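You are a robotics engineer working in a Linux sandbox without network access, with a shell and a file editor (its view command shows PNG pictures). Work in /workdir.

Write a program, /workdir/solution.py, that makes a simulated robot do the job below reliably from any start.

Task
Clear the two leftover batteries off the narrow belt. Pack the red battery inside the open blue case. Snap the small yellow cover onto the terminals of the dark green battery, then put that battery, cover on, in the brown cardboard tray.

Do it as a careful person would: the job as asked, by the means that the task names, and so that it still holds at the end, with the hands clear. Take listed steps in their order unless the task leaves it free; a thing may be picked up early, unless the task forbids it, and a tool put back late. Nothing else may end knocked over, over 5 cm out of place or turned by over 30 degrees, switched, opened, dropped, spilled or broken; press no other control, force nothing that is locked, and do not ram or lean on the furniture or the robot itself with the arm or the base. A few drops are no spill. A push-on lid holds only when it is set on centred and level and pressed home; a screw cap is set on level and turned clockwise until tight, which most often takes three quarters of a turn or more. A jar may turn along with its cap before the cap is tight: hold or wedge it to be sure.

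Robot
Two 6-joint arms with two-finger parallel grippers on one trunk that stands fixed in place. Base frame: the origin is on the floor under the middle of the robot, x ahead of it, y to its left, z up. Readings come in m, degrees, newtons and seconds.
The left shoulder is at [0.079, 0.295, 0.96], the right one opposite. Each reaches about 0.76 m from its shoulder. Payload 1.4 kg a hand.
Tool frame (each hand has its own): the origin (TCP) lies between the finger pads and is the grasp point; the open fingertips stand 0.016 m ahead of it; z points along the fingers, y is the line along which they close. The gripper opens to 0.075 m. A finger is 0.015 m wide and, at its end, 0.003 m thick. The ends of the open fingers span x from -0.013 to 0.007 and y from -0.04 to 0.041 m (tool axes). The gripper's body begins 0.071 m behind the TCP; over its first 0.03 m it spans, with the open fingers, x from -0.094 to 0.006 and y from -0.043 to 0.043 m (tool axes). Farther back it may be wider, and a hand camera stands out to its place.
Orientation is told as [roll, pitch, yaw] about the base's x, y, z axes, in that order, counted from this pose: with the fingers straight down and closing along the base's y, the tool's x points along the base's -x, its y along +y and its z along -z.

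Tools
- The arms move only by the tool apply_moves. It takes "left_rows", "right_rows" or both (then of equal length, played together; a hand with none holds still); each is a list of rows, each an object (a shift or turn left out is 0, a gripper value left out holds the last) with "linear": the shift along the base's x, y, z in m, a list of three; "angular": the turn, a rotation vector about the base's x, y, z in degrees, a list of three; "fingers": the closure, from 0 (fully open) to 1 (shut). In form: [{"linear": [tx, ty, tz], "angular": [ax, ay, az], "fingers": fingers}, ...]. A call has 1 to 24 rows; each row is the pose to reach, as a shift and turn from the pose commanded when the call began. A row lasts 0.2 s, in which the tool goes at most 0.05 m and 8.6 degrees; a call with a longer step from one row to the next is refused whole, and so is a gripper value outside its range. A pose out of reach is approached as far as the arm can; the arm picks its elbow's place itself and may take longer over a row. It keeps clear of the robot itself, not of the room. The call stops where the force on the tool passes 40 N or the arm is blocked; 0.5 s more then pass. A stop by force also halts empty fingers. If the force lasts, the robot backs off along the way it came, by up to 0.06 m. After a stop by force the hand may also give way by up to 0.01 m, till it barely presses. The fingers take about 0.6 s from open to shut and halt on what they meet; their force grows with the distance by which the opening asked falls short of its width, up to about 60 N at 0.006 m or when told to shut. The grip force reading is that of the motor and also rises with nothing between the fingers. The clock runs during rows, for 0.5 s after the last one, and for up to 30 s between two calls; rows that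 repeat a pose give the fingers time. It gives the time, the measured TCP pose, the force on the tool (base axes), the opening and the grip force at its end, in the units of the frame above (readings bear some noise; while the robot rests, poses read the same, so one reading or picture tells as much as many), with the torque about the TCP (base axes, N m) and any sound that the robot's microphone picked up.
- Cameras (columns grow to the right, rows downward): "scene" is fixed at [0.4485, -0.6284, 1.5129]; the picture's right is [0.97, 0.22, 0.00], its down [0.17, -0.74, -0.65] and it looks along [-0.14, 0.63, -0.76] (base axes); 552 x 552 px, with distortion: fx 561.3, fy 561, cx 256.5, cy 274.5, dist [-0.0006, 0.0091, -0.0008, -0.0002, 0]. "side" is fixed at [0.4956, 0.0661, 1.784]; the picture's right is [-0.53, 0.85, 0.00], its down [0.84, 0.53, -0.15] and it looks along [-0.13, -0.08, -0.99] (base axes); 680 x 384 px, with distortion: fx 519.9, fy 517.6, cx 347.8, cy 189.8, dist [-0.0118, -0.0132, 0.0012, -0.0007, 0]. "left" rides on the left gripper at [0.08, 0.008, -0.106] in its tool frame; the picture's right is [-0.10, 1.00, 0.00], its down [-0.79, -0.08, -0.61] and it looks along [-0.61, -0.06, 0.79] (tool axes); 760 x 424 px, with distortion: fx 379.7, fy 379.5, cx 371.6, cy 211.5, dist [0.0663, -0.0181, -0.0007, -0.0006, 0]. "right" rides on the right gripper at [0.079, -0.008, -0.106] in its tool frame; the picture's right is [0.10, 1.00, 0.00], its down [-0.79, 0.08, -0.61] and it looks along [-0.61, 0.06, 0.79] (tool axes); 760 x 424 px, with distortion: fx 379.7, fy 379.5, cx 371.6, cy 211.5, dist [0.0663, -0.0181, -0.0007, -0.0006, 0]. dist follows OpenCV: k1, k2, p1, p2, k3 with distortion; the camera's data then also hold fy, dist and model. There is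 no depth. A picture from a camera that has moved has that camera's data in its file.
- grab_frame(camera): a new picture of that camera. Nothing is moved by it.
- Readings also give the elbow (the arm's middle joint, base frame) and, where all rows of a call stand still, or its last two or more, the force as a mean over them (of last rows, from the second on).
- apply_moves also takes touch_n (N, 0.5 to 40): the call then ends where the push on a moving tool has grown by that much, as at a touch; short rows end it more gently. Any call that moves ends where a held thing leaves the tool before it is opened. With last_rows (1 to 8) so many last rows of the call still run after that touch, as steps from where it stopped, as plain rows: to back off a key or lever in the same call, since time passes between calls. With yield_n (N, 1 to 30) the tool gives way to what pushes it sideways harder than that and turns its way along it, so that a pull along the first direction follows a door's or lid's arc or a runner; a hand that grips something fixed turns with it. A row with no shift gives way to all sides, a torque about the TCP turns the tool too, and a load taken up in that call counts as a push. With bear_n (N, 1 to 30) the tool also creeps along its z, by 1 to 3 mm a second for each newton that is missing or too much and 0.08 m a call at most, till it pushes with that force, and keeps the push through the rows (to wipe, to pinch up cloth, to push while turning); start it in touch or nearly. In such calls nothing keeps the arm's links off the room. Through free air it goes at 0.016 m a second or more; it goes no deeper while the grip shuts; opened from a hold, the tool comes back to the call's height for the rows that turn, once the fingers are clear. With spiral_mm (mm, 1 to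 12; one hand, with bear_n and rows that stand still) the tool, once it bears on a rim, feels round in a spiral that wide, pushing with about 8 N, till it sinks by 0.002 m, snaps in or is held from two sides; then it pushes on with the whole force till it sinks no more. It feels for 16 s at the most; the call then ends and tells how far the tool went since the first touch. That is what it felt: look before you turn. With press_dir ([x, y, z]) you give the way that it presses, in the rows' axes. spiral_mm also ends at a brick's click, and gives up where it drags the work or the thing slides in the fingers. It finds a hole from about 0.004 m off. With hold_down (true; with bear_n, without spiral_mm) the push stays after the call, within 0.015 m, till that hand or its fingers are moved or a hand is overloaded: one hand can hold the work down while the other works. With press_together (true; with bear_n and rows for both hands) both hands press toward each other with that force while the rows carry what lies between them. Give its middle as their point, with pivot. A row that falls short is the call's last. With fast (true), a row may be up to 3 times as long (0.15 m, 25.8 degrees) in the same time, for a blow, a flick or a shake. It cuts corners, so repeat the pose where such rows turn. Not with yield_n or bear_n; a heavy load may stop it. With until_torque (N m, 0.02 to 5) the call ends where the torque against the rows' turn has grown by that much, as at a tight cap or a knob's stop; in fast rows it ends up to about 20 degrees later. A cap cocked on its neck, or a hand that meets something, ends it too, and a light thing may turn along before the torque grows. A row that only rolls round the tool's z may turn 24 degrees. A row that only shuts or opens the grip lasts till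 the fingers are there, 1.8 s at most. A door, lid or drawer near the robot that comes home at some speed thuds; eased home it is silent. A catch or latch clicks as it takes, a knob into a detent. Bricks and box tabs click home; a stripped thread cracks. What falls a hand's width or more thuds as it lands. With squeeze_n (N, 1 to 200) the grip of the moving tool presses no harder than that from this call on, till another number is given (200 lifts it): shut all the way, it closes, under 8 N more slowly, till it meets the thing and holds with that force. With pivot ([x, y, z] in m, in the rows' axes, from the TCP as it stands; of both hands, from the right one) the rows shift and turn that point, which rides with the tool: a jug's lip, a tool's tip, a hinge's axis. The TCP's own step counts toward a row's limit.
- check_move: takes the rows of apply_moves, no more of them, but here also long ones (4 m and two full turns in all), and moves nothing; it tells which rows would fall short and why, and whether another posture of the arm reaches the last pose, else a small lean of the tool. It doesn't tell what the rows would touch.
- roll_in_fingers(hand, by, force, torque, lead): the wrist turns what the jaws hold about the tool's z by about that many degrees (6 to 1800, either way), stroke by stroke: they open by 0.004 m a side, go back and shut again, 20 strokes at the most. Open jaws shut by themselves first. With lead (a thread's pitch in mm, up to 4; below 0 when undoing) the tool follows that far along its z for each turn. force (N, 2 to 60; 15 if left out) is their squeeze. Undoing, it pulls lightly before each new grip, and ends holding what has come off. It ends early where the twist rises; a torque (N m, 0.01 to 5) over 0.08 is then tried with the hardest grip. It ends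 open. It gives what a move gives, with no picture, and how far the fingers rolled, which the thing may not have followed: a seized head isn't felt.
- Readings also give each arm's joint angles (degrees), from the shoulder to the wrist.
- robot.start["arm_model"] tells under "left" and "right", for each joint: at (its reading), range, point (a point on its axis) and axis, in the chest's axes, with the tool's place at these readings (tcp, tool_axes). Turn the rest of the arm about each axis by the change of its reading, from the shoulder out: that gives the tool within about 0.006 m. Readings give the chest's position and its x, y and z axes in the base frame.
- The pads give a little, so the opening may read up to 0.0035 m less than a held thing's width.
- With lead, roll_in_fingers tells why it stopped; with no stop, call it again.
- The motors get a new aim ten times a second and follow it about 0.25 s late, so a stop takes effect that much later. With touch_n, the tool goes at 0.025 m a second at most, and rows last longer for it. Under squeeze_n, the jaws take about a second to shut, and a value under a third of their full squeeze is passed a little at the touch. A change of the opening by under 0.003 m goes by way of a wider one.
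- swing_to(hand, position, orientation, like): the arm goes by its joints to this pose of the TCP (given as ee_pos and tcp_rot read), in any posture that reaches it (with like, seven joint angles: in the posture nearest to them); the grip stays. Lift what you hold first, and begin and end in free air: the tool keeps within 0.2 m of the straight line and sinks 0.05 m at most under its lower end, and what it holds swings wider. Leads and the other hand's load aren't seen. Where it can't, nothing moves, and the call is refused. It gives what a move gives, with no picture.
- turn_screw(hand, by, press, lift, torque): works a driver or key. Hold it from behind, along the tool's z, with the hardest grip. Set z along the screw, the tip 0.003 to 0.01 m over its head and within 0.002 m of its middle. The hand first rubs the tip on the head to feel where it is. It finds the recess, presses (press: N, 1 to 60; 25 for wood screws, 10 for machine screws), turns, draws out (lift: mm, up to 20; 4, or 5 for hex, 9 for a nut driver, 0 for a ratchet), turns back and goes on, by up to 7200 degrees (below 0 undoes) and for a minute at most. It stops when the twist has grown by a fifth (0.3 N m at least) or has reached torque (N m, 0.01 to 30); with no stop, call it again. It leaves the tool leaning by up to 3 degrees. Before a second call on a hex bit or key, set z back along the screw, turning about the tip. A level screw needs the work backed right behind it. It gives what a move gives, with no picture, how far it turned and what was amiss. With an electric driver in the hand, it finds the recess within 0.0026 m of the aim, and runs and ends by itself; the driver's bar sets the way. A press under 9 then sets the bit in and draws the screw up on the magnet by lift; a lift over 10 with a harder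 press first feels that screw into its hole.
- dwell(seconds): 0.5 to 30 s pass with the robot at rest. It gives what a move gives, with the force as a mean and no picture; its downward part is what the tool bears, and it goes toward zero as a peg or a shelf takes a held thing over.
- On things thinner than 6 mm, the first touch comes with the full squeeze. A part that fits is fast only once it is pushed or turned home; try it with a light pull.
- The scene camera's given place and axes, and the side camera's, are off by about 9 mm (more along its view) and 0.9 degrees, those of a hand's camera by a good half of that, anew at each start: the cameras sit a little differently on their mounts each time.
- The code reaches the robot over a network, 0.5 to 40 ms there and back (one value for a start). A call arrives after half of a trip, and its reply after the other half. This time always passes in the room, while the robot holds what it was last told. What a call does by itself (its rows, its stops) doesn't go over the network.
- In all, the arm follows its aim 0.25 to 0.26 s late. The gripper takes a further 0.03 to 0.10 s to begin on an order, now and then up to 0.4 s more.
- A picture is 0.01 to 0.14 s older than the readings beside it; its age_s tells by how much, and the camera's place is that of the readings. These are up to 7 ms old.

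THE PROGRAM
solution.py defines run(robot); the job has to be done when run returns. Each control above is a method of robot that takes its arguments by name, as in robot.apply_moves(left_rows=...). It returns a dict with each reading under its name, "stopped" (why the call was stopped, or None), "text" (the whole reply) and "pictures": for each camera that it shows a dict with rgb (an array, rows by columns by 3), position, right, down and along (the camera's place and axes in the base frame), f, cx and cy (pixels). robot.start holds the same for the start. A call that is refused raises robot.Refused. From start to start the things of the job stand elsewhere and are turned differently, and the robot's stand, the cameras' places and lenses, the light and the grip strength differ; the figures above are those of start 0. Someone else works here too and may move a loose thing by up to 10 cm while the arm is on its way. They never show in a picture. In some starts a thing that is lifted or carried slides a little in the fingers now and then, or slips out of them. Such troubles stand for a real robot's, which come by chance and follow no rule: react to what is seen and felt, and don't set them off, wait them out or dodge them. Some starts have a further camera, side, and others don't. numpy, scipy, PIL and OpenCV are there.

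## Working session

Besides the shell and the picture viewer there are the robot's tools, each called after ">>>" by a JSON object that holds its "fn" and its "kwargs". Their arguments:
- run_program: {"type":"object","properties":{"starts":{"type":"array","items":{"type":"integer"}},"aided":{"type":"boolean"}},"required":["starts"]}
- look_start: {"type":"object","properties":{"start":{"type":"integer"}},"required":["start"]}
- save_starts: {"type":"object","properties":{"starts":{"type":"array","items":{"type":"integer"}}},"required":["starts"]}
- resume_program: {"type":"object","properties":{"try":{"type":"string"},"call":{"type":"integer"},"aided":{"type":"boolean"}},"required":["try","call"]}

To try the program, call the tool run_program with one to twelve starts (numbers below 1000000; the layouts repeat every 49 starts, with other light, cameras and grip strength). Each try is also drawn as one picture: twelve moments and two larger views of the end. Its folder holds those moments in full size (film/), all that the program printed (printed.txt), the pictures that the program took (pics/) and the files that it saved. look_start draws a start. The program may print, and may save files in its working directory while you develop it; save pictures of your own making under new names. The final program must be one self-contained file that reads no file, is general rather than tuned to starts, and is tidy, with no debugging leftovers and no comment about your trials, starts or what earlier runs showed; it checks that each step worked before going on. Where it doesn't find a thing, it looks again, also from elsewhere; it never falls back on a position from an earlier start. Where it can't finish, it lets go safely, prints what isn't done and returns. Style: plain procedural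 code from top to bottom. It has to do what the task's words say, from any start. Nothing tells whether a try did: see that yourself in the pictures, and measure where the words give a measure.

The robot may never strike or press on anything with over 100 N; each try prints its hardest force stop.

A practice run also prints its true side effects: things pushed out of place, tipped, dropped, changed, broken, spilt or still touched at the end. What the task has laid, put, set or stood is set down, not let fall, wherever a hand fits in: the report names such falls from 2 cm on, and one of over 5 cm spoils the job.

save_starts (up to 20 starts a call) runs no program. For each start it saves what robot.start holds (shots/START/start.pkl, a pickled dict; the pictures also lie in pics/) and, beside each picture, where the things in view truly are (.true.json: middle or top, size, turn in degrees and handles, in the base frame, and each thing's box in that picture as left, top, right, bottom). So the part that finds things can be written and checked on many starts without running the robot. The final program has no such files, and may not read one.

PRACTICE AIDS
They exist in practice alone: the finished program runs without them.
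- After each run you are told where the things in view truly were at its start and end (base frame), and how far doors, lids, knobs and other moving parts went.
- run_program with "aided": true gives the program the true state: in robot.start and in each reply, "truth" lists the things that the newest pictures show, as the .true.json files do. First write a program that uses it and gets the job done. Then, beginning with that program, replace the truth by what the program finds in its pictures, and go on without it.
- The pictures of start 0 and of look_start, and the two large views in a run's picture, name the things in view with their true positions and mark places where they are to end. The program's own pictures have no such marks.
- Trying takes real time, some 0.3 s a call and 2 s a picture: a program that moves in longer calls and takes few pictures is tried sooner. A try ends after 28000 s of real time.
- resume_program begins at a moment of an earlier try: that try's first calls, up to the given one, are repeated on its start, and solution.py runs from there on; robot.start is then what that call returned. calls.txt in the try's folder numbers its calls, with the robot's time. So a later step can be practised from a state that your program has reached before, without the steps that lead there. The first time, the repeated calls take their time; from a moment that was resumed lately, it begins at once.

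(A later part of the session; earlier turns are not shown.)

```bash
cd /workdir; ls; ls src dev; wc -l src/*; cat dev/mk.py; cat dev/rim.py
```

```text
dev
pics
runs
shots
solution.py
solution_final1.py
src
src_backup1
src_backup2
src_backup3
src_backup4
src_backup5
src_backup6
src_backup7
src_backup8
start0
summ.py
dev:
ba.py
ba1.pkl
ba1.py
bench.py
cam.py
cl.py
common.py
crops.py
crops2.py
drop.py
e1.py
ed.py
err.py
err2.py
ff.py
fing.py
foot.py
g1.py
h0.py
hood.py
hook.py
k1.py
k2.py
kin.py
lag.py
lag2.py
lag3.py
lib.py
m.png
m1.png
m2.png
mk.py
mont.py
nh.py
pl.py
plan.py
rim.py
rp.py
scan.py
seg.py
seq.py
show.py
showz.py
sn.py
st.py
t1.py
t10.py
t11.py
t12.py
t13.py
t14.py
t15.py
t16.py
t17.py
t18.py
t19.py
t2.py
t20.py
t21.py
t22.py
t23.py
t3.py
t4.py
t5.py
t6.py
t7.py
t8.py
t9.py
tr.py
tt.py
v.py
x1.py
x2.py
x3.py
x4.py
x5.py
x6.py
xh.py

src:
a_geom.py
b_belief.py
c_vision.py
d_plan.py
e_move.py
f_job.py
  182 src/a_geom.py
  189 src/b_belief.py
  461 src/c_vision.py
  238 src/d_plan.py
  134 src/e_move.py
  335 src/f_job.py
 1539 total
import sys,glob
src=''.join(open(f).read() for f in sorted(glob.glob('/workdir/src/[a-z]_*.py')))
for f in sys.argv[1:]: src+=open(f).read()
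open('/workdir/solution.py','w').write(src.rstrip()+'\n');compile(src,'s','exec');print(src.count('\n'),'lines')
import dis,builtins,types
g={};code=compile(src,'s','exec');exec(code,g);used=set()
def walk(c):
    for i in dis.get_instructions(c):
        if i.opname in('LOAD_GLOBAL','LOAD_NAME'):
            used.add(i.argval)
            if i.argval not in g and not hasattr(builtins,i.argval): print('UNDEFINED',i.argval,c.co_name)
    for k in c.co_consts:
        if isinstance(k,types.CodeType): walk(k)
walk(code);print('unused',[n for n in g if n not in used and n[:2]!='__' and n!='run'])


# ==== development: red battery let go over the rim ====
_travel = travel; _undone = undone; _LEFT = [4]; _MAXPICS = 150; _RNG = np.random.default_rng()
def undone(): return [s for s in _undone() if s[1] == 'red']
def travel(robot, hand, goal):
    if load(hand) == ['red'] and _LEFT[0]:
        at = goal @ inv(tool_pose(hand)) @ pose_of('red')
        if floor_under('red', at[:3, 3]) > BELT_Z:
            _LEFT[0] -= 1
            for _ in range(99):
                p = np.array([_RNG.uniform(-52, 52), _RNG.choice([-1, 1]) * _RNG.uniform(22, 38), 0]) if _RNG.random() < .6 else np.array([_RNG.choice([-1, 1]) * _RNG.uniform(46, 60), _RNG.choice([-1, 1]) * _RNG.uniform(14, 28), 0])
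                mid = nudged(shift((carried(pose_of('case'), p * MM)[0] - at[:3, 3]) * [1, 1, 0]) @ goal, np.r_[0, 0, _RNG.uniform(-.6, .6), 0, 0, 0])
                if joint_room(joints_at(hand, mid)) > 0: break
            _travel(robot, hand, mid); lower_to(robot, hand, raised(mid, -20 * MM), 2 * MM)
            play(robot, hand, [{'fingers': float(1 - (ARM[hand]['opening'] + 14 * MM) / FULL_OPENING)}] * 4)
            lift(robot, hand, 40 * MM)
            set_fingers(robot, hand, 0)
            feel_load(hand)
    _travel(robot, hand, goal)
_ff = fit_at_rim
def fit_at_rim(views, name):
    r = _ff(views, name); _NOTE2[:] = [r[0], r[1], len(views)]; return r
_NOTE2 = []; _inspect = inspect
def inspect(robot, name):
    _NOTE2.clear(); _inspect(robot, name); t = robot.truth.get('block battery'); c = robot.truth.get('battery case')
    if _NOTE2 and t and c:
        P = _NOTE2[0]; z = np.sort(carried(P, SHAPE['red'][0])[:, 2])[[0, -1]]
        print('FREE %.2f/%d' % tuple(_NOTE2[1:]), 'P' * int(propped('red', P)), (P[:3, 3] - pose_of('case')[:3, 3] - t['centre'] + c['centre']) * 1e3, np.round((z - BELT_Z) * 1e3), np.round((np.array(t['foot_top_z']) - BELT_Z) * 1e3))
_pr = print
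def print(*a):
    if 'slipped out' in ' '.join(map(str, a)): _TXT.append('drop')
    else: _pr(*a)
```

```bash
cd /workdir; cat src/f_job.py
```

```text
# ---------------------------------------------------------------- looking about

def look(robot, hand):
    return examine(hand, robot.grab_frame(camera=hand)["pictures"][hand])


def look_at(robot, point, swing=0.0):
    """Look at a point of the belt, from a side that is swung this far off the arm's direction."""
    hand = max(HANDS, key=lambda hand: len(load(hand)) + SHOULDER[hand][1] * point[1])
    heading = np.arctan2(point[1] - SHOULDER[hand][1], point[0] - SHOULDER[hand][0]) + swing
    place = np.r_[point[:2], BELT_Z + 0.155] - 0.11 * turn(Z, heading)[:3, 0]
    if joint_room(within_reach(hand, hand_at(place, heading))) >= 0:
        travel(robot, hand, hand_at(place, heading))
        if not load(hand):
            set_fingers(robot, hand, FULL_OPENING)
        return look(robot, hand)


def survey(robot):
    """Look along the belt with both hands, taking little for granted."""
    FOUND.clear()
    UPSETS.clear()
    for hand in HANDS:
        loosen((hand, "offset"), ARM_DOUBT["offset"])
    for y in (-0.08, -0.28, 0.26, 0.06):
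        look_at(robot, (belt_middle(), y))


def find(robot, *names):
    """Look for things that are not found: first where they were, then all along the belt."""
    for name in names:
        views = [(pose_of(name)[:2, 3], swing) for swing in (0, 50, -50)] if name in ANCHOR else []
        for x, swing in [(0.48, 0), (0.58, 30), (0.42, -30), (0.68, 0)]:
            views += [((x, y), swing) for y in (0.35, 0.2, 0.05, -0.05, -0.2, -0.38)]
        for point, swing in views:
            if name not in FOUND:
                look_at(robot, point, swing * DEG)
        if name not in FOUND:
            raise Setback(f"the {WORDS[name]} is nowhere to be seen")


def inspect(robot, name):
    """Look from three sides for a battery that was lost near its container, as it may be propped up on the rim."""
    box, views = HOME[name], []
    find(robot, box)
    if (abs(inv(pose_of(box)) @ pose_of(name))[:2, 3] > INSIDE[box][0] + 45 * MM).any():
        return
    point = pose_of(name)[:2, 3]
    for swing in (45, -10, -65):
        view = look_at(robot, point, (swing + 10 * len(UPSETS)) * DEG)
        if view:
            view["container"] = expected(view["hand"], box)[0]
            about = silhouette(view, view["container"], SHAPE[box], 3)
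            near = [patch for patch in patches(view, name) if (patch & about).any()]
            views += [dict(view, patch=np.argwhere(patch.T)) for patch in near[:1]]
    if len(views) > 1:
        pose, score = fit_at_rim(views, name)
        if not propped(name, pose):
            pose = resting(name, pose, floor_under(name, pose[:3, 3]))
        if score > 0.17:
            believe(name, pose, spread(2, 5, 3, 1.5))
            FOUND.add(name)


def check(robot, hand, *names):
    """Look at things that should be right in front of the hand; returns whether none of them is gone."""
    view = look(robot, hand)
    FOUND.difference_update(name for name in set(names) - view["seen"] if not hidden(view, name))
    return FOUND.issuperset(names)


def confirm(robot, hand, name):
    """Look at a thing that the hand has just left. Unless it shows there, it has to be found again."""
    FOUND.difference_update({name, *load(name)} - look(robot, hand)["seen"])


def is_over(hand, goal):
    miss = difference(goal, tool_pose(hand))
    return norm(miss[3:5]) < 9 * MM and norm(miss[:3]) < 9 * DEG


def at_home(name):
    """Whether a battery is known to lie on the floor of its container."""
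    if not FOUND.issuperset([name, HOME[name]]) or HOLDER[name]:
        return False
    corners = carried(inv(pose_of(HOME[name])), corners_of(name))
    return (abs(corners[:, :2]) < INSIDE[HOME[name]][0] + 3 * MM).all() and not propped(name, pose_of(name))


# ---------------------------------------------------------------- taking and leaving

def grasp(robot, name, ways, goals):
    """Take hold of a thing in a way that suits one of its goals; returns the hand."""
    planned = pose_of(name)
    for _ in range(5):
        cost, hand, grip, width = best_grip(name, ways, *goals())
        if cost == np.inf:
            raise Setback(f"no hand gets at the {WORDS[name]}")
        hover = raised(pose_of(name) @ grip, 40 * MM)
        if is_over(hand, hover) and abs(tool_pose(hand)[2, 3] - hover[2, 3]) < 15 * MM:
            break
        travel(robot, hand, hover)
        if not check(robot, hand, name) or norm(difference(pose_of(name), planned)[3:]) > 25 * MM:
            raise Setback(f"the {WORDS[name]} is not where it was")
        if abs(pose_of(name)[2, :3] @ planned[2, :3]) < np.cos(20 * DEG):
            raise Setback(f"the {WORDS[name]} lies on another side than it seemed to")
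    else:
        raise Setback(f"the {hand} hand does not settle over the {WORDS[name]}")
    by_rib, tall = ways is rib_grips, abs(pose_of(name)[2, 2]) > 0.9
    set_fingers(robot, hand, 9 * MM if by_rib else width + GAPE)
    for height in np.multiply((19, 10) if by_rib else (26, 0) if tall else (16, 0), MM):
        lower_to(robot, hand, raised(pose_of(name) @ grip, height), 1.2 * MM + height / 20)
        if not check(robot, hand, name) and height or not is_over(hand, pose_of(name) @ grip):
            raise Setback(f"the {WORDS[name]} has moved")
    if by_rib:
        lower_to(robot, hand, raised(pose_of(name) @ grip, 8 * MM), MM)
        touch_down(robot, hand, pose_of(name) @ grip)
    elif borne(hand):
        press(robot, hand, 0)
    set_fingers(robot, hand, 0)
    if not max(width - 4 * MM, 0.8 * MM) < ARM[hand]["opening"] < 1.08 * width + 2 * MM:
        set_fingers(robot, hand, max(width, ARM[hand]["opening"]) + GAPE)
        FOUND.discard(name)
        raise Setback(f"the fingers have missed the {WORDS[name]}")
    held = inv(tool_pose(hand)) @ pose_of(name)
    across = held[:3, :3] @ np.rint(held[1, :3])
    held = nudged(held, np.r_[np.cross(across, Y), -held[1, 3] * Y])
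    believe(name, tool_pose(hand) @ held, spread(0.6, 1, 1, 0.4), hand)
    press(robot, hand, 0)
    return hand


def feel_load(hand):
    if ARM[hand]["opening"] < 0.8 * MM:
        raise Setback(f"the {WORDS[load(hand)[0]]} has slipped out")


def bearing(hand, name, pose):
    """The tool's pose at which the held thing has this one."""
    return pose @ inv(pose_of(name)) @ tool_pose(hand)


def carry(robot, hand, name, goals, landmark):
    """Lift a held thing and bring it over the best of its goals, which may go by a landmark; returns that goal."""
    lift(robot, hand, 22 * MM)
    feel_load(hand)
    look(robot, hand)
    looked = False
    for _ in range(6):
        find(robot, landmark)
        goal = best_goal(hand, name, *goals(), free_space(*{landmark} - set(INSIDE)))
        on_belt = goal[2, 3] < resting(name, goal, BELT_Z + MM)[2, 3]
        height = 20 * MM if on_belt else HOVER[landmark]
        if looked and is_over(hand, bearing(hand, name, goal)):
            return goal
        travel(robot, hand, bearing(hand, name, raised(goal, height)))
        feel_load(hand)
        looked = check(robot, hand, *[] if on_belt else [landmark])
    raise Setback(f"the {WORDS[landmark]} is never where it was")


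def put(robot, hand, name, goals, landmark):
    """Set a held thing down at one of its goals, draw back and see where it stands."""
    goal = carry(robot, hand, name, goals, landmark)
    lower_to(robot, hand, bearing(hand, name, raised(goal, 12 * MM)), 2.5 * MM)
    look(robot, hand)
    lower_to(robot, hand, bearing(hand, name, raised(goal, 5 * MM)), 2 * MM)
    touch_down(robot, hand, bearing(hand, name, goal))
    feel_load(hand)
    if landmark in INSIDE and pose_of(name)[2, 3] - goal[2, 3] > 16 * MM:
        raise Setback(f"something is in the way of the {WORDS[name]}")
    press(robot, hand, 0)
    set_fingers(robot, hand, ARM[hand]["opening"] + LET_GO[name])
    believe(name, nudged(goal, difference(pose_of(name), goal) * [0, 0, 1, 1, 1, 0]), spread(1, 3, 2, 0.7))
    FALLEN.discard(name)
    lift(robot, hand, 45 * MM)
    confirm(robot, hand, name)


def move(robot, name, goals, landmark):
    """Bring a thing to one of its goals or, where no hand reaches both ends well, a stage nearer."""
    ways, direct = body_grips, best_grip(name, body_grips, *goals())[0]
    if direct > DETOUR + goals()[1].min() + 1:
        poses, costs = belt_spots(name, levelled(name))
        stages = cheapest(poses, DETOUR + costs + onward_cost(name, poses, *goals()))
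        staged = best_grip(name, body_grips, *stages)[0]
        if staged <= direct:
            goals, landmark = lambda: stages, name
        if staged == direct == np.inf and not (landmark in INSIDE and at_home(name)):
            ways = skewed_grips
    put(robot, grasp(robot, name, ways, goals), name, goals, landmark)


def set_right(robot, name):
    """Set a thing down on its usual side, at a handy place on the belt."""
    upward = RESTS[name][0][2, :3]
    for _ in range(3):
        rest = levelled(name, upward, SAFE_LEAN[name] * toppled(name))
        if propped(name, pose_of(name)):
            rest = levelled(name)
        poses, costs = belt_spots(name, rest)
        if name == "cover":
            settled = resting(name, poses @ inv(rest) @ levelled(name, upward), BELT_Z)
            costs += 2 * handling(settled, *rib_grips(name, rest), free_space(name)).min((0, 2))
        move(robot, name, lambda: (poses, costs), name)
        FOUND.discard(name)
        find(robot, name)
        if not toppled(name):
            return


def snap_on(robot):
    """Take the cover by its rib and press it onto the green battery till it snaps."""
    def goals():
        return seats(pose_of("green")), np.full(2, np.inf if toppled("green") else 0)

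    def seat():
        return min(goals()[0], key=lambda pose: norm(difference(pose, pose_of("cover"))))
    hand = grasp(robot, "cover", rib_grips, goals)
    offsets = [0, 1.8 * MM, -1.8 * MM]      # along the cover, where the camera judges least well
    for _ in range(6):
        if snapped() or not offsets:
            break
        carry(robot, hand, "cover", goals, "green")
        for height in (20 * MM, 10 * MM):
            lower_to(robot, hand, bearing(hand, "cover", raised(seat(), height)), 1.5 * MM)
            if not check(robot, hand, "green") or not is_over(hand, bearing(hand, "cover", seat())):
                break
        else:
            home = bearing(hand, "cover", seat() @ shift(offsets.pop(0) * X))
            lower_to(robot, hand, raised(home, 5 * MM), 0.7 * MM)
            touch_down(robot, hand, home)
            for force in (4, 8, 0):
                press(robot, hand, force)
            loosen("green", spread(0.5, 3, 2, 0))
    if not snapped():
        raise Setback("the cover does not snap on")
    set_fingers(robot, hand, 32 * MM)
    believe("cover", seat(), SEAT_DOUBT, "green")
    lift(robot, hand, 25 * MM)
    confirm(robot, hand, "green")


# ---------------------------------------------------------------- the job

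def deliver(robot, name):
    """One go at putting a battery in its container. One that has fallen in is laid down afresh, if it can be."""
    if at_home(name):
        FALLEN.discard(name)
    move(robot, name, lambda: berths(name, levelled(name)), HOME[name])


def cap(robot, name):
    """One go at capping the battery, or at setting things out for that."""
    if toppled(name):
        return set_right(robot, name)
    cover, space = pose_of("cover"), free_space("cover", HOLDER["cover"])
    by_rib, by_sides = (taking_cost("cover", ways("cover", cover), space).min() for ways in (rib_grips, body_grips))
    if toppled("cover") or by_rib >= by_sides + 1.2:
        return set_right(robot, "cover")
    here = capping_cost(pose_of(name), HOLDER["cover"])[0]
    if here > 3 and not load(name):
        poses, costs = belt_spots(name, UPRIGHT)
        poses, costs = cheapest(poses, costs + capping_cost(poses, name))
        if costs[0] + 2.5 < here:
            costs += np.minimum(onward_cost(name, poses, *berths(name, UPRIGHT)), DETOUR)
            return move(robot, name, lambda: (poses, costs), name)
    snap_on(robot)


def free_hands(robot):
    """Draw back after a setback, and set down on the belt whatever is still held."""
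    take_readings(robot.dwell(seconds=0.5))
    for hand in HANDS:
        for name in load(hand)[:1]:
            if ARM[hand]["opening"] < 0.8 * MM:
                believe(name, resting(name, pose_of(name), BELT_Z), standing_doubt(name))
                FOUND.difference_update([name] + load(name))
                FALLEN.add(name)
        if tool_pose(hand)[2, 3] < BELT_Z + 0.11:
            press(robot, hand, 0)
            lift(robot, hand, 10 * MM if load(hand) else 45 * MM)
        if ARM[hand]["stopped"]:
            renew_aim(robot, hand)
        for name in load(hand)[:1]:
            put(robot, hand, name, lambda: belt_spots(name, levelled(name)), name)


def undone():
    """The steps that are still to do, in their order."""
    steps = [(at_home("red") and "red" not in FALLEN, deliver, "red", "the red battery is not packed in the case"),
             (capped() and "cover" in FOUND, cap, "green", "the cover is not on the green battery"),
             (at_home("green") and "green" not in FALLEN, deliver, "green", "the green battery is not in the tray")]
    return [step for done, *step in steps if not done]


def run(robot):
    begin(robot.start)
    for hand in HANDS:
        examine(hand, robot.start["pictures"][hand])
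    surveyed, troubled = False, False
    for attempt in range(24):
        try:
            if troubled:
                free_hands(robot)
            troubled = False
            if len(UPSETS) > 2 or not surveyed:
                survey(robot)
                surveyed = True
            if "red" in set(ANCHOR) - (FOUND - FALLEN):
                inspect(robot, "red")
            find(robot, *SHAPE)
            if not undone():
                break
            step, name, _ = undone()[0]
            if name == "red" and toppled(name) and attempt < 6:     # it lies best in the case when flat
                set_right(robot, name)
            step(robot, name)
            UPSETS.clear()
        except (Setback, robot.Refused) as setback:
            print("Setback:", setback)
            UPSETS.append(setback)
            troubled = True
    for _ in range(3):
        try:
            if troubled:
                free_hands(robot)
            for hand in HANDS:
                park(robot, hand)
            break
        except (Setback, robot.Refused) as setback:
            print("Setback:", setback)
            troubled = True
    for _, _, words in undone():
        print("Not done:", words)
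```

```bash
cd /workdir; cat src/a_geom.py src/b_belief.py
```

```text
"""Pack the red battery in its case, cap the green battery and stand it in the tray.

The hand cameras find each thing by colour and fit its outline. One Kalman filter turns these
fits into the things' poses and the arms' own errors. Poses are 4 x 4 matrices in the base frame,
in metres and radians.
"""
import re

import cv2
import numpy as np
from numpy.linalg import inv, norm
from scipy.ndimage import distance_transform_edt, gaussian_filter1d, map_coordinates
from scipy.spatial.transform import Rotation

MM = 0.001
DEG = np.pi / 180
X, Y, Z = np.eye(3)
HANDS = ("left", "right")


# ---------------------------------------------------------------- geometry

def shift(vector):
    vector = np.asarray(vector, float)
    pose = np.tile(np.eye(4), vector.shape[:-1] + (1, 1))
    pose[..., :3, 3] = vector
    return pose


def turn(axis, angle=1.0):
    vector = np.asarray(axis, float) * np.asarray(angle, float)[..., None]
    pose = np.tile(np.eye(4), vector.shape[:-1] + (1, 1))
    pose[..., :3, :3] = Rotation.from_rotvec(vector.reshape(-1, 3)).as_matrix().reshape(vector.shape + (3,))
    return pose


def carried(pose, points):
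    """Points given in the frame of a pose, told in the frame that the pose stands in."""
    return points @ np.swapaxes(pose[..., :3, :3], -1, -2) + pose[..., None, :3, 3]


def nudged(pose, step):
    """A pose turned about its own origin by step[:3] and shifted by step[3:]."""
    origin = pose[..., :3, 3]
    return shift(origin + step[..., 3:]) @ turn(step[..., :3]) @ shift(-origin) @ pose


def difference(pose, start):
    """The step that nudges start into pose."""
    spin = pose[..., :3, :3] @ np.swapaxes(start[..., :3, :3], -1, -2)
    spin = Rotation.from_matrix(spin.reshape(-1, 3, 3)).as_rotvec().reshape(spin.shape[:-1])
    return np.concatenate([spin, pose[..., :3, 3] - start[..., :3, 3]], -1)


def raised(pose, height):
    return shift(Z * height) @ pose


def prism(length, width, low, high, radius=0.0):
    """The corners of an upright box with rounded sides, from measures in mm."""
    corners = []
    for quarter, (sx, sy) in enumerate([(1, 1), (-1, 1), (-1, -1), (1, -1)]):
        for angle in (quarter + np.linspace(0, 1, 4 if radius else 1)) * np.pi / 2:
            x = sx * (length / 2 - radius) + radius * np.cos(angle)
            y = sy * (width / 2 - radius) + radius * np.sin(angle)
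            corners += [(x, y, low), (x, y, high)]
    return np.array(corners) * MM


def grid(*axes):
    return np.stack(np.meshgrid(*axes, indexing="ij"), -1).reshape(-1, len(axes))


# ---------------------------------------------------------------- the workplace

BELT_Z = 0.735
BELT_NAP = 1.6 * MM             # the belt's surface hides this much of what stands on it
ROOM_CORNER, ROOM_CELLS, CELL = np.array([0.3, -0.63, BELT_Z]), (170, 400), 3 * MM
CLUTTER_HEIGHT = 70 * MM        # assumed for anything on the belts that is no part of the job

# Convex parts about each thing's middle. "gap" is the dark slit behind the narrow belt.
SHAPE = {
    "tray": [prism(200.3, 159.9, -35, 35.4)],
    "case": [prism(128, 65.6, -13, 13, 4.4)],
    "gap": [prism(8.2, 760, 0, 0)],
    "green": [prism(25.45, 16.5, -24, 21.4, 1), prism(22, 9, 21.4, 24.4, 4)],
    "cover": [prism(26.3, 13.75, -6, -1), prism(15, 2.7, -1, 5.9)],
    "red": [prism(25.5, 17.7, -22.25, 22.25, 1.2)],
}
# Half the inner length and width of each container, and the thickness of its floor.
INSIDE = {"case": (np.array([60, 29]) * MM, 3 * MM), "tray": (np.array([94, 74]) * MM, 4.5 * MM)}
WORDS = {"tray": "tray", "case": "case", "gap": "belt's edge", "green": "green battery", "cover": "cover",
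         "red": "red battery"}
HOME = {"red": "case", "green": "tray"}
SEAT = shift(27.4 * MM * Z)     # the cover's place on the green battery
UPRIGHT, FLAT, ON_EDGE, TIPPED = np.eye(4), turn(X, 90 * DEG), turn(Y, 90 * DEG), turn(X, 129 * DEG)
YAWS = turn(Z, np.arange(0, 360, 15) * DEG)
# The ways in which each thing can lie, the usual one first.
RESTS = {
    "tray": [UPRIGHT], "case": [UPRIGHT], "gap": [UPRIGHT], "cover": [UPRIGHT, TIPPED, TIPPED.T, FLAT, FLAT.T],
    "green": [UPRIGHT, FLAT, ON_EDGE], "red": [FLAT, ON_EDGE, UPRIGHT],
}
SAFE_LEAN = {"cover": 47 * DEG, "green": 5 * DEG, "red": 30 * DEG}  # from which a thing settles on its usual side
# The mix of red, green and blue that falls off at a thing's rim, how far outside the true rim
# that shows (pixels), and how true to its shape the thing is.
RIM = {
    "fingers": ((-0.33, -0.34, -0.33), 0.0, 0.05 * MM),
    "tray": ((0.5, 0, -1), 0.1, 0.6 * MM),
    "case": ((-1, 0, 0.35), 0.25, 0.3 * MM),
    "gap": ((-0.33, -0.34, -0.33), 0.13, 0.4 * MM),
    "cover": ((0.18, 0.18, -1), -0.08, 0.06 * MM),
    "green": ((-1, 0.3, 0), 0.12, 0.1 * MM),
    "red": ((0, -0.5, -0.5), 0.0, 0.7 * MM),
}
# The same for the cover against anything darker than the belt, and for the red battery against the case.
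DARK_RIM = dict(RIM, cover=((0, 1, -1), 0.0, 0.1 * MM), red=((0.9, 0, -1), 0.0, 1.0 * MM))


def resting(name, poses, floor):
    """The same poses, lifted or lowered till the thing stands on the floor."""
    lowest = carried(poses, np.vstack(SHAPE[name]))[..., 2].min(-1)
    return shift(Z * (floor - lowest)[..., None]) @ poses


# ---------------------------------------------------------------- the arms

SHOULDER = {"left": np.array([0.06, 0.3, 0.96]), "right": np.array([0.06, -0.3, 0.96])}
UPPER_ARM, FOREARM, WRIST_DROP = 0.264, np.array([0.245, 0, 0.06]), 0.074
LINKS = [(0 * Z, Z), (0.02 * X, Y), (UPPER_ARM * Z, Y), (FOREARM, Y), (-WRIST_DROP * Z, X), (0 * Z, Z)]
FINGERS_DOWN = turn(Y, np.pi)
WRIST_TO_TOOL = FINGERS_DOWN @ shift([0.044, 0, 0.1663])
STIFFNESS = np.array([80, 80, 80, 10, 10, 10])  # of the joints, in N m a radian
FRICTION_LAG = np.array([0.2, 0.85, 0.45, 0.25, 0.35, 0.3]) * DEG    # how far a joint trails its command
DROOP = np.array([0, 0.25, 0, 0, 0, 0]) * DEG
CAMERA = np.array([80, 0, -106]) * MM
FULL_OPENING = 75 * MM
# A finger's outline as its camera sees it: x, y beyond the pad, z in the tool frame.
FINGER = np.array([[6.88, 24.71, -53.47], [6.62, 7.51, -11.61], [6.55, 2.65, 16.26], [5.82, 0.01, 15.37],
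                   [-4.36, 0.03, 15.38], [-17.1, 0.05, 1.27], [-52.64, 2.49, -37.72]]) * MM


def frames(hand, joints):
    """The poses of the six joints and, last, of the tool."""
    poses = [shift(SHOULDER[hand])]
    for index, (offset, axis) in enumerate(LINKS):
        poses.append(poses[-1] @ shift(offset) @ turn(axis, joints[..., index]))
    return poses[1:] + [poses[-1] @ WRIST_TO_TOOL]


def joints_for(hand, tool):
    """The joint angles, elbow up, for tool poses. Beyond reach the arm comes out stretched."""
    wrist = tool @ inv(WRIST_TO_TOOL)
    x, y, z = np.moveaxis(wrist[..., :3, 3] - SHOULDER[hand], -1, 0)
    swivel = np.arctan2(y, x)
    axes = turn(Z, -swivel) @ wrist
    pitch = np.arctan2(axes[..., 0, 2], axes[..., 2, 2])
    lean = -np.arcsin(np.clip(axes[..., 1, 2], -1, 1))
    roll = np.arctan2(axes[..., 1, 0], axes[..., 1, 1])
    out = np.hypot(x, y) - LINKS[1][0][0] + WRIST_DROP * np.sin(pitch)
    up = z + WRIST_DROP * np.cos(pitch)
    fore = norm(FOREARM)
    bend = np.arccos(np.clip((out**2 + up**2 - UPPER_ARM**2 - fore**2) / (2 * UPPER_ARM * fore), -1, 1))
    shoulder = np.arctan2(out, up) - np.arctan2(fore * np.sin(bend), UPPER_ARM + fore * np.cos(bend))
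    elbow = bend - np.arctan2(FOREARM[0], FOREARM[2])
    return np.stack([swivel, shoulder, elbow, pitch - shoulder - elbow, lean, roll], -1)


def torques(poses, point, force):
    """The torque about each joint of a force that acts at a point."""
    return np.array([pose[:3, :3] @ axis @ np.cross(point - pose[:3, 3], force)
                     for pose, (_, axis) in zip(poses, LINKS)])


def own_weight(poses):
    """Roughly the torques with which the arm's own weight bends its joints."""
    total = np.zeros(6)
    for link, mass in [(1, 1.5), (2, 1.0), (3, 0.7), (5, 0.7)]:
        middle = (poses[link][:3, 3] + poses[link + 1][:3, 3]) / 2
        total[:link + 1] += torques(poses, middle, -9.8 * mass * Z)[:link + 1]
    return total


# ---------------------------------------------------------------- what is known

# Each unknown is six numbers: errors of the joints, or a step away from a pose in ANCHOR.
ARM_DOUBT = {
    "offset": np.full(6, 2.2 * DEG),
    "backlash": np.array([0.05, 0.03, 0.03, 0.03, 0.05, 0.05]) * DEG,
    "sag": np.array([0, 0.15, 0.3, 1.0, 1.0, 0]) * DEG,
    "play": np.array([0.04, 0.04, 0.04, 0.08, 0.08, 0.1]) * DEG,
    "stand": np.r_[0.2 * DEG, 0.2 * DEG, 0, 3 * MM, 3 * MM, 6 * MM],
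    "mount": np.r_[np.full(3, 0.35 * DEG), np.full(3, 3.5 * MM)],
}
BACKLASH = np.array([0.14, 0.03, 0.03, 0.03, 0.03, 0.03]) * DEG
# How far a thing may shift in the fingers between two looks.
SLIDE = {name: np.r_[np.array([0.2, twist, 0.2]) * DEG, np.array([out / 2, 0.1, out]) * MM]
         for name, twist, out in [("cover", 0.3, 0.2), ("green", 1.5, 1.8), ("red", 1.5, 1.5)]}
SEAT_DOUBT = np.r_[2 * DEG, 2 * DEG, 3 * DEG, 0.7 * MM, 0.7 * MM, 0.5 * MM]
UNKNOWNS = [(hand, part) for hand in HANDS for part in ARM_DOUBT] + list(SHAPE)
SLOT = {key: slice(6 * index, 6 * index + 6) for index, key in enumerate(UNKNOWNS)}

MEAN = np.zeros(6 * len(SLOT))
COVARIANCE = np.zeros((len(MEAN), len(MEAN)))
ANCHOR = {}     # thing: its pose in the frame of its holder
HOLDER = {}     # thing: the hand or the thing that holds it, or None
FOUND = set()   # the things whose place is not in doubt
FALLEN = set()  # the things that have slipped out and have not been set down since
ARM = {}        # hand: its latest readings and commands
CLICKS = []     # each "snap" of the cover going on, and each "pop" of its coming off
UPSETS = []     # what has gone against expectation since the last survey
CLUTTER = np.zeros(ROOM_CELLS)  # above zero where the belt has looked covered by something unknown


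def forget(key, doubt):
    slot = SLOT[key]
    MEAN[slot] = COVARIANCE[slot, :] = COVARIANCE[:, slot] = 0
    loosen(key, doubt)


def loosen(key, doubt):
    COVARIANCE[SLOT[key], SLOT[key]] += np.diag(np.square(doubt))


def snapshot():
    return MEAN.copy(), COVARIANCE.copy(), dict(ANCHOR), dict(HOLDER)


def restore(known):
    MEAN[:], COVARIANCE[:] = known[:2]
    for table, content in zip((ANCHOR, HOLDER), known[2:]):
        table.clear()
        table.update(content)


def spread(tilt, yaw, across, height):
    """Standard deviations of a pose, from degrees and mm."""
    return np.array([tilt * DEG, tilt * DEG, yaw * DEG, across * MM, across * MM, height * MM])


def believe(name, pose, doubt, holder=None):
    """Start afresh on a thing, which stands at this pose or is held there."""
    HOLDER[name] = holder
    ANCHOR[name] = inv(pose_of(holder)) @ pose
    forget(name, doubt)


def read_pose(reply, hand):
    spin = Rotation.from_euler("xyz", reply[hand + "_tcp_rot"], degrees=True).as_rotvec()
    return shift(reply[hand + "_ee_pos"]) @ turn(spin) @ FINGERS_DOWN


def take_readings(reply):
    CLICKS.extend(re.findall("snap|pop", str(reply.get("heard"))))
    for hand, arm in ARM.items():
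        joints = joints_for(hand, read_pose(reply, hand))
        moved = joints - arm["joints"]
        arm["slack"] = np.clip(arm["slack"] + moved / (0.15 * DEG), -1, 1)
        arm["weight"] = own_weight(frames(hand, joints))
        arm["joints"], arm["opening"] = joints, reply[hand + "_opening"]
        loosen((hand, "offset"), ARM_DOUBT["play"] * np.sqrt(norm(moved)))


def begin(start):
    for table in (ANCHOR, HOLDER, FOUND, FALLEN, ARM, CLICKS, UPSETS):
        table.clear()
    CLUTTER[:] = 0
    for hand in HANDS:
        tool, picture = read_pose(start, hand), start["pictures"][hand]
        camera = shift(picture["position"])
        camera[:3, :3] = np.transpose([picture["right"], picture["down"], picture["along"]])
        camera = nudged(tool, difference(camera, tool))
        ARM[hand] = {"aim": joints_for(hand, tool), "joints": joints_for(hand, tool), "slack": np.zeros(6),
                     "mount": inv(tool) @ camera, "tints": [], "dim": False, "stopped": False}
        for part, doubt in ARM_DOUBT.items():
            forget((hand, part), doubt)
        MEAN[SLOT[hand, "backlash"]] = BACKLASH
    take_readings(start)


def joint_errors(hand, mean=MEAN):
    offset, backlash, sag, play = (mean[..., SLOT[hand, part]] for part in ("offset", "backlash", "sag", "play"))
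    return offset + play + sag * ARM[hand]["weight"] - backlash * ARM[hand]["slack"]


def stand_error(hand, mean=MEAN):
    return nudged(shift(SHOULDER[hand]), mean[..., SLOT[hand, "stand"]]) @ shift(-SHOULDER[hand])


def tool_pose(hand, mean=MEAN):
    """Where the tool truly is, as against where its motors read it."""
    return stand_error(hand, mean) @ frames(hand, ARM[hand]["joints"] + joint_errors(hand, mean))[-1]


def camera_pose(hand, mean=MEAN):
    return tool_pose(hand, mean) @ nudged(ARM[hand]["mount"], mean[..., SLOT[hand, "mount"]])


def pose_of(name, mean=MEAN):
    """The pose of a thing or a hand; None stands for the base."""
    if name not in SHAPE:
        return tool_pose(name, mean) if name else np.eye(4)
    return pose_of(HOLDER[name], mean) @ nudged(ANCHOR[name], mean[..., SLOT[name]])


def load(holder):
    """All that a hand or a thing carries."""
    return [item for name in HOLDER if HOLDER[name] == holder for item in [name] + load(name)]


def corners_of(name):
    """The corners of a thing and of all that it carries."""
    return np.vstack([carried(pose_of(item), part) for item in [name] + load(name) for part in SHAPE[item]])


def levelled(name, upward=None, lean=0.0):
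    """A thing's turn once it has tipped onto the nearest side, or till an axis of it leans this much from upward."""
    pose = pose_of(name)
    if upward is None:
        upward = max([side * rest[2, :3] for rest in RESTS[name] for side in (1, -1)], key=pose[2, :3].dot)
    upward = pose[:3, :3] @ upward
    axis = np.cross(upward, Z)
    return turn(axis / (norm(axis) + 1e-12), np.arctan2(norm(axis), upward[2]) - lean) @ shift(-pose[:3, 3]) @ pose


def toppled(name):
    """Whether a thing lies on another side than its usual one."""
    return abs(pose_of(name)[2, :3] @ RESTS[name][0][2, :3]) < np.cos(20 * DEG)


def propped(name, pose):
    """Whether a thing at this pose leans on something or lies on a rim."""
    level = max(abs(pose[2, :3] @ rest[2, :3]) for rest in RESTS[name]) > np.cos(18 * DEG)
    return not level or pose[2, 3] > resting(name, pose, BELT_Z + 13 * MM)[2, 3]


def snapped():
    return CLICKS[-1:] == ["snap"]


def capped():
    return snapped() and HOLDER.get("cover") == "green"


def expected(hand, name, mean=MEAN):
    """A thing's pose in a hand's camera, and how it changes with each unknown."""
    means = mean + np.vstack([0 * mean, 1e-6 * np.eye(len(mean))])
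    poses = inv(camera_pose(hand, means)) @ pose_of(hand if name == "fingers" else name, means)
    return poses[0], difference(poses[1:], poses[0]).T / 1e-6


def fuse(hand, name, sighting, limit):
    """Take a sighting into the filter, unless it is more surprising than the limit."""
    change = np.zeros_like(MEAN)
    weight, slope = sighting["weight"], sighting["slope"]
    for _ in range(3):
        pose, effect = expected(hand, name, MEAN + change)
        cross = COVARIANCE @ effect.T
        damping = inv(np.eye(6) + weight @ effect @ cross)
        miss = difference(pose, sighting["pose"]) - effect @ change
        pull = damping @ (weight @ miss + slope)
        change = -cross @ pull
    miss = miss + effect @ change
    surprise = pull @ effect @ cross @ pull + miss @ weight @ miss + 2 * slope @ miss
    if surprise > limit:
        return False
    MEAN[:] += change
    narrowed = COVARIANCE - cross @ damping @ weight @ cross.T
    COVARIANCE[:] = (narrowed + narrowed.T) / 2
    return True
```

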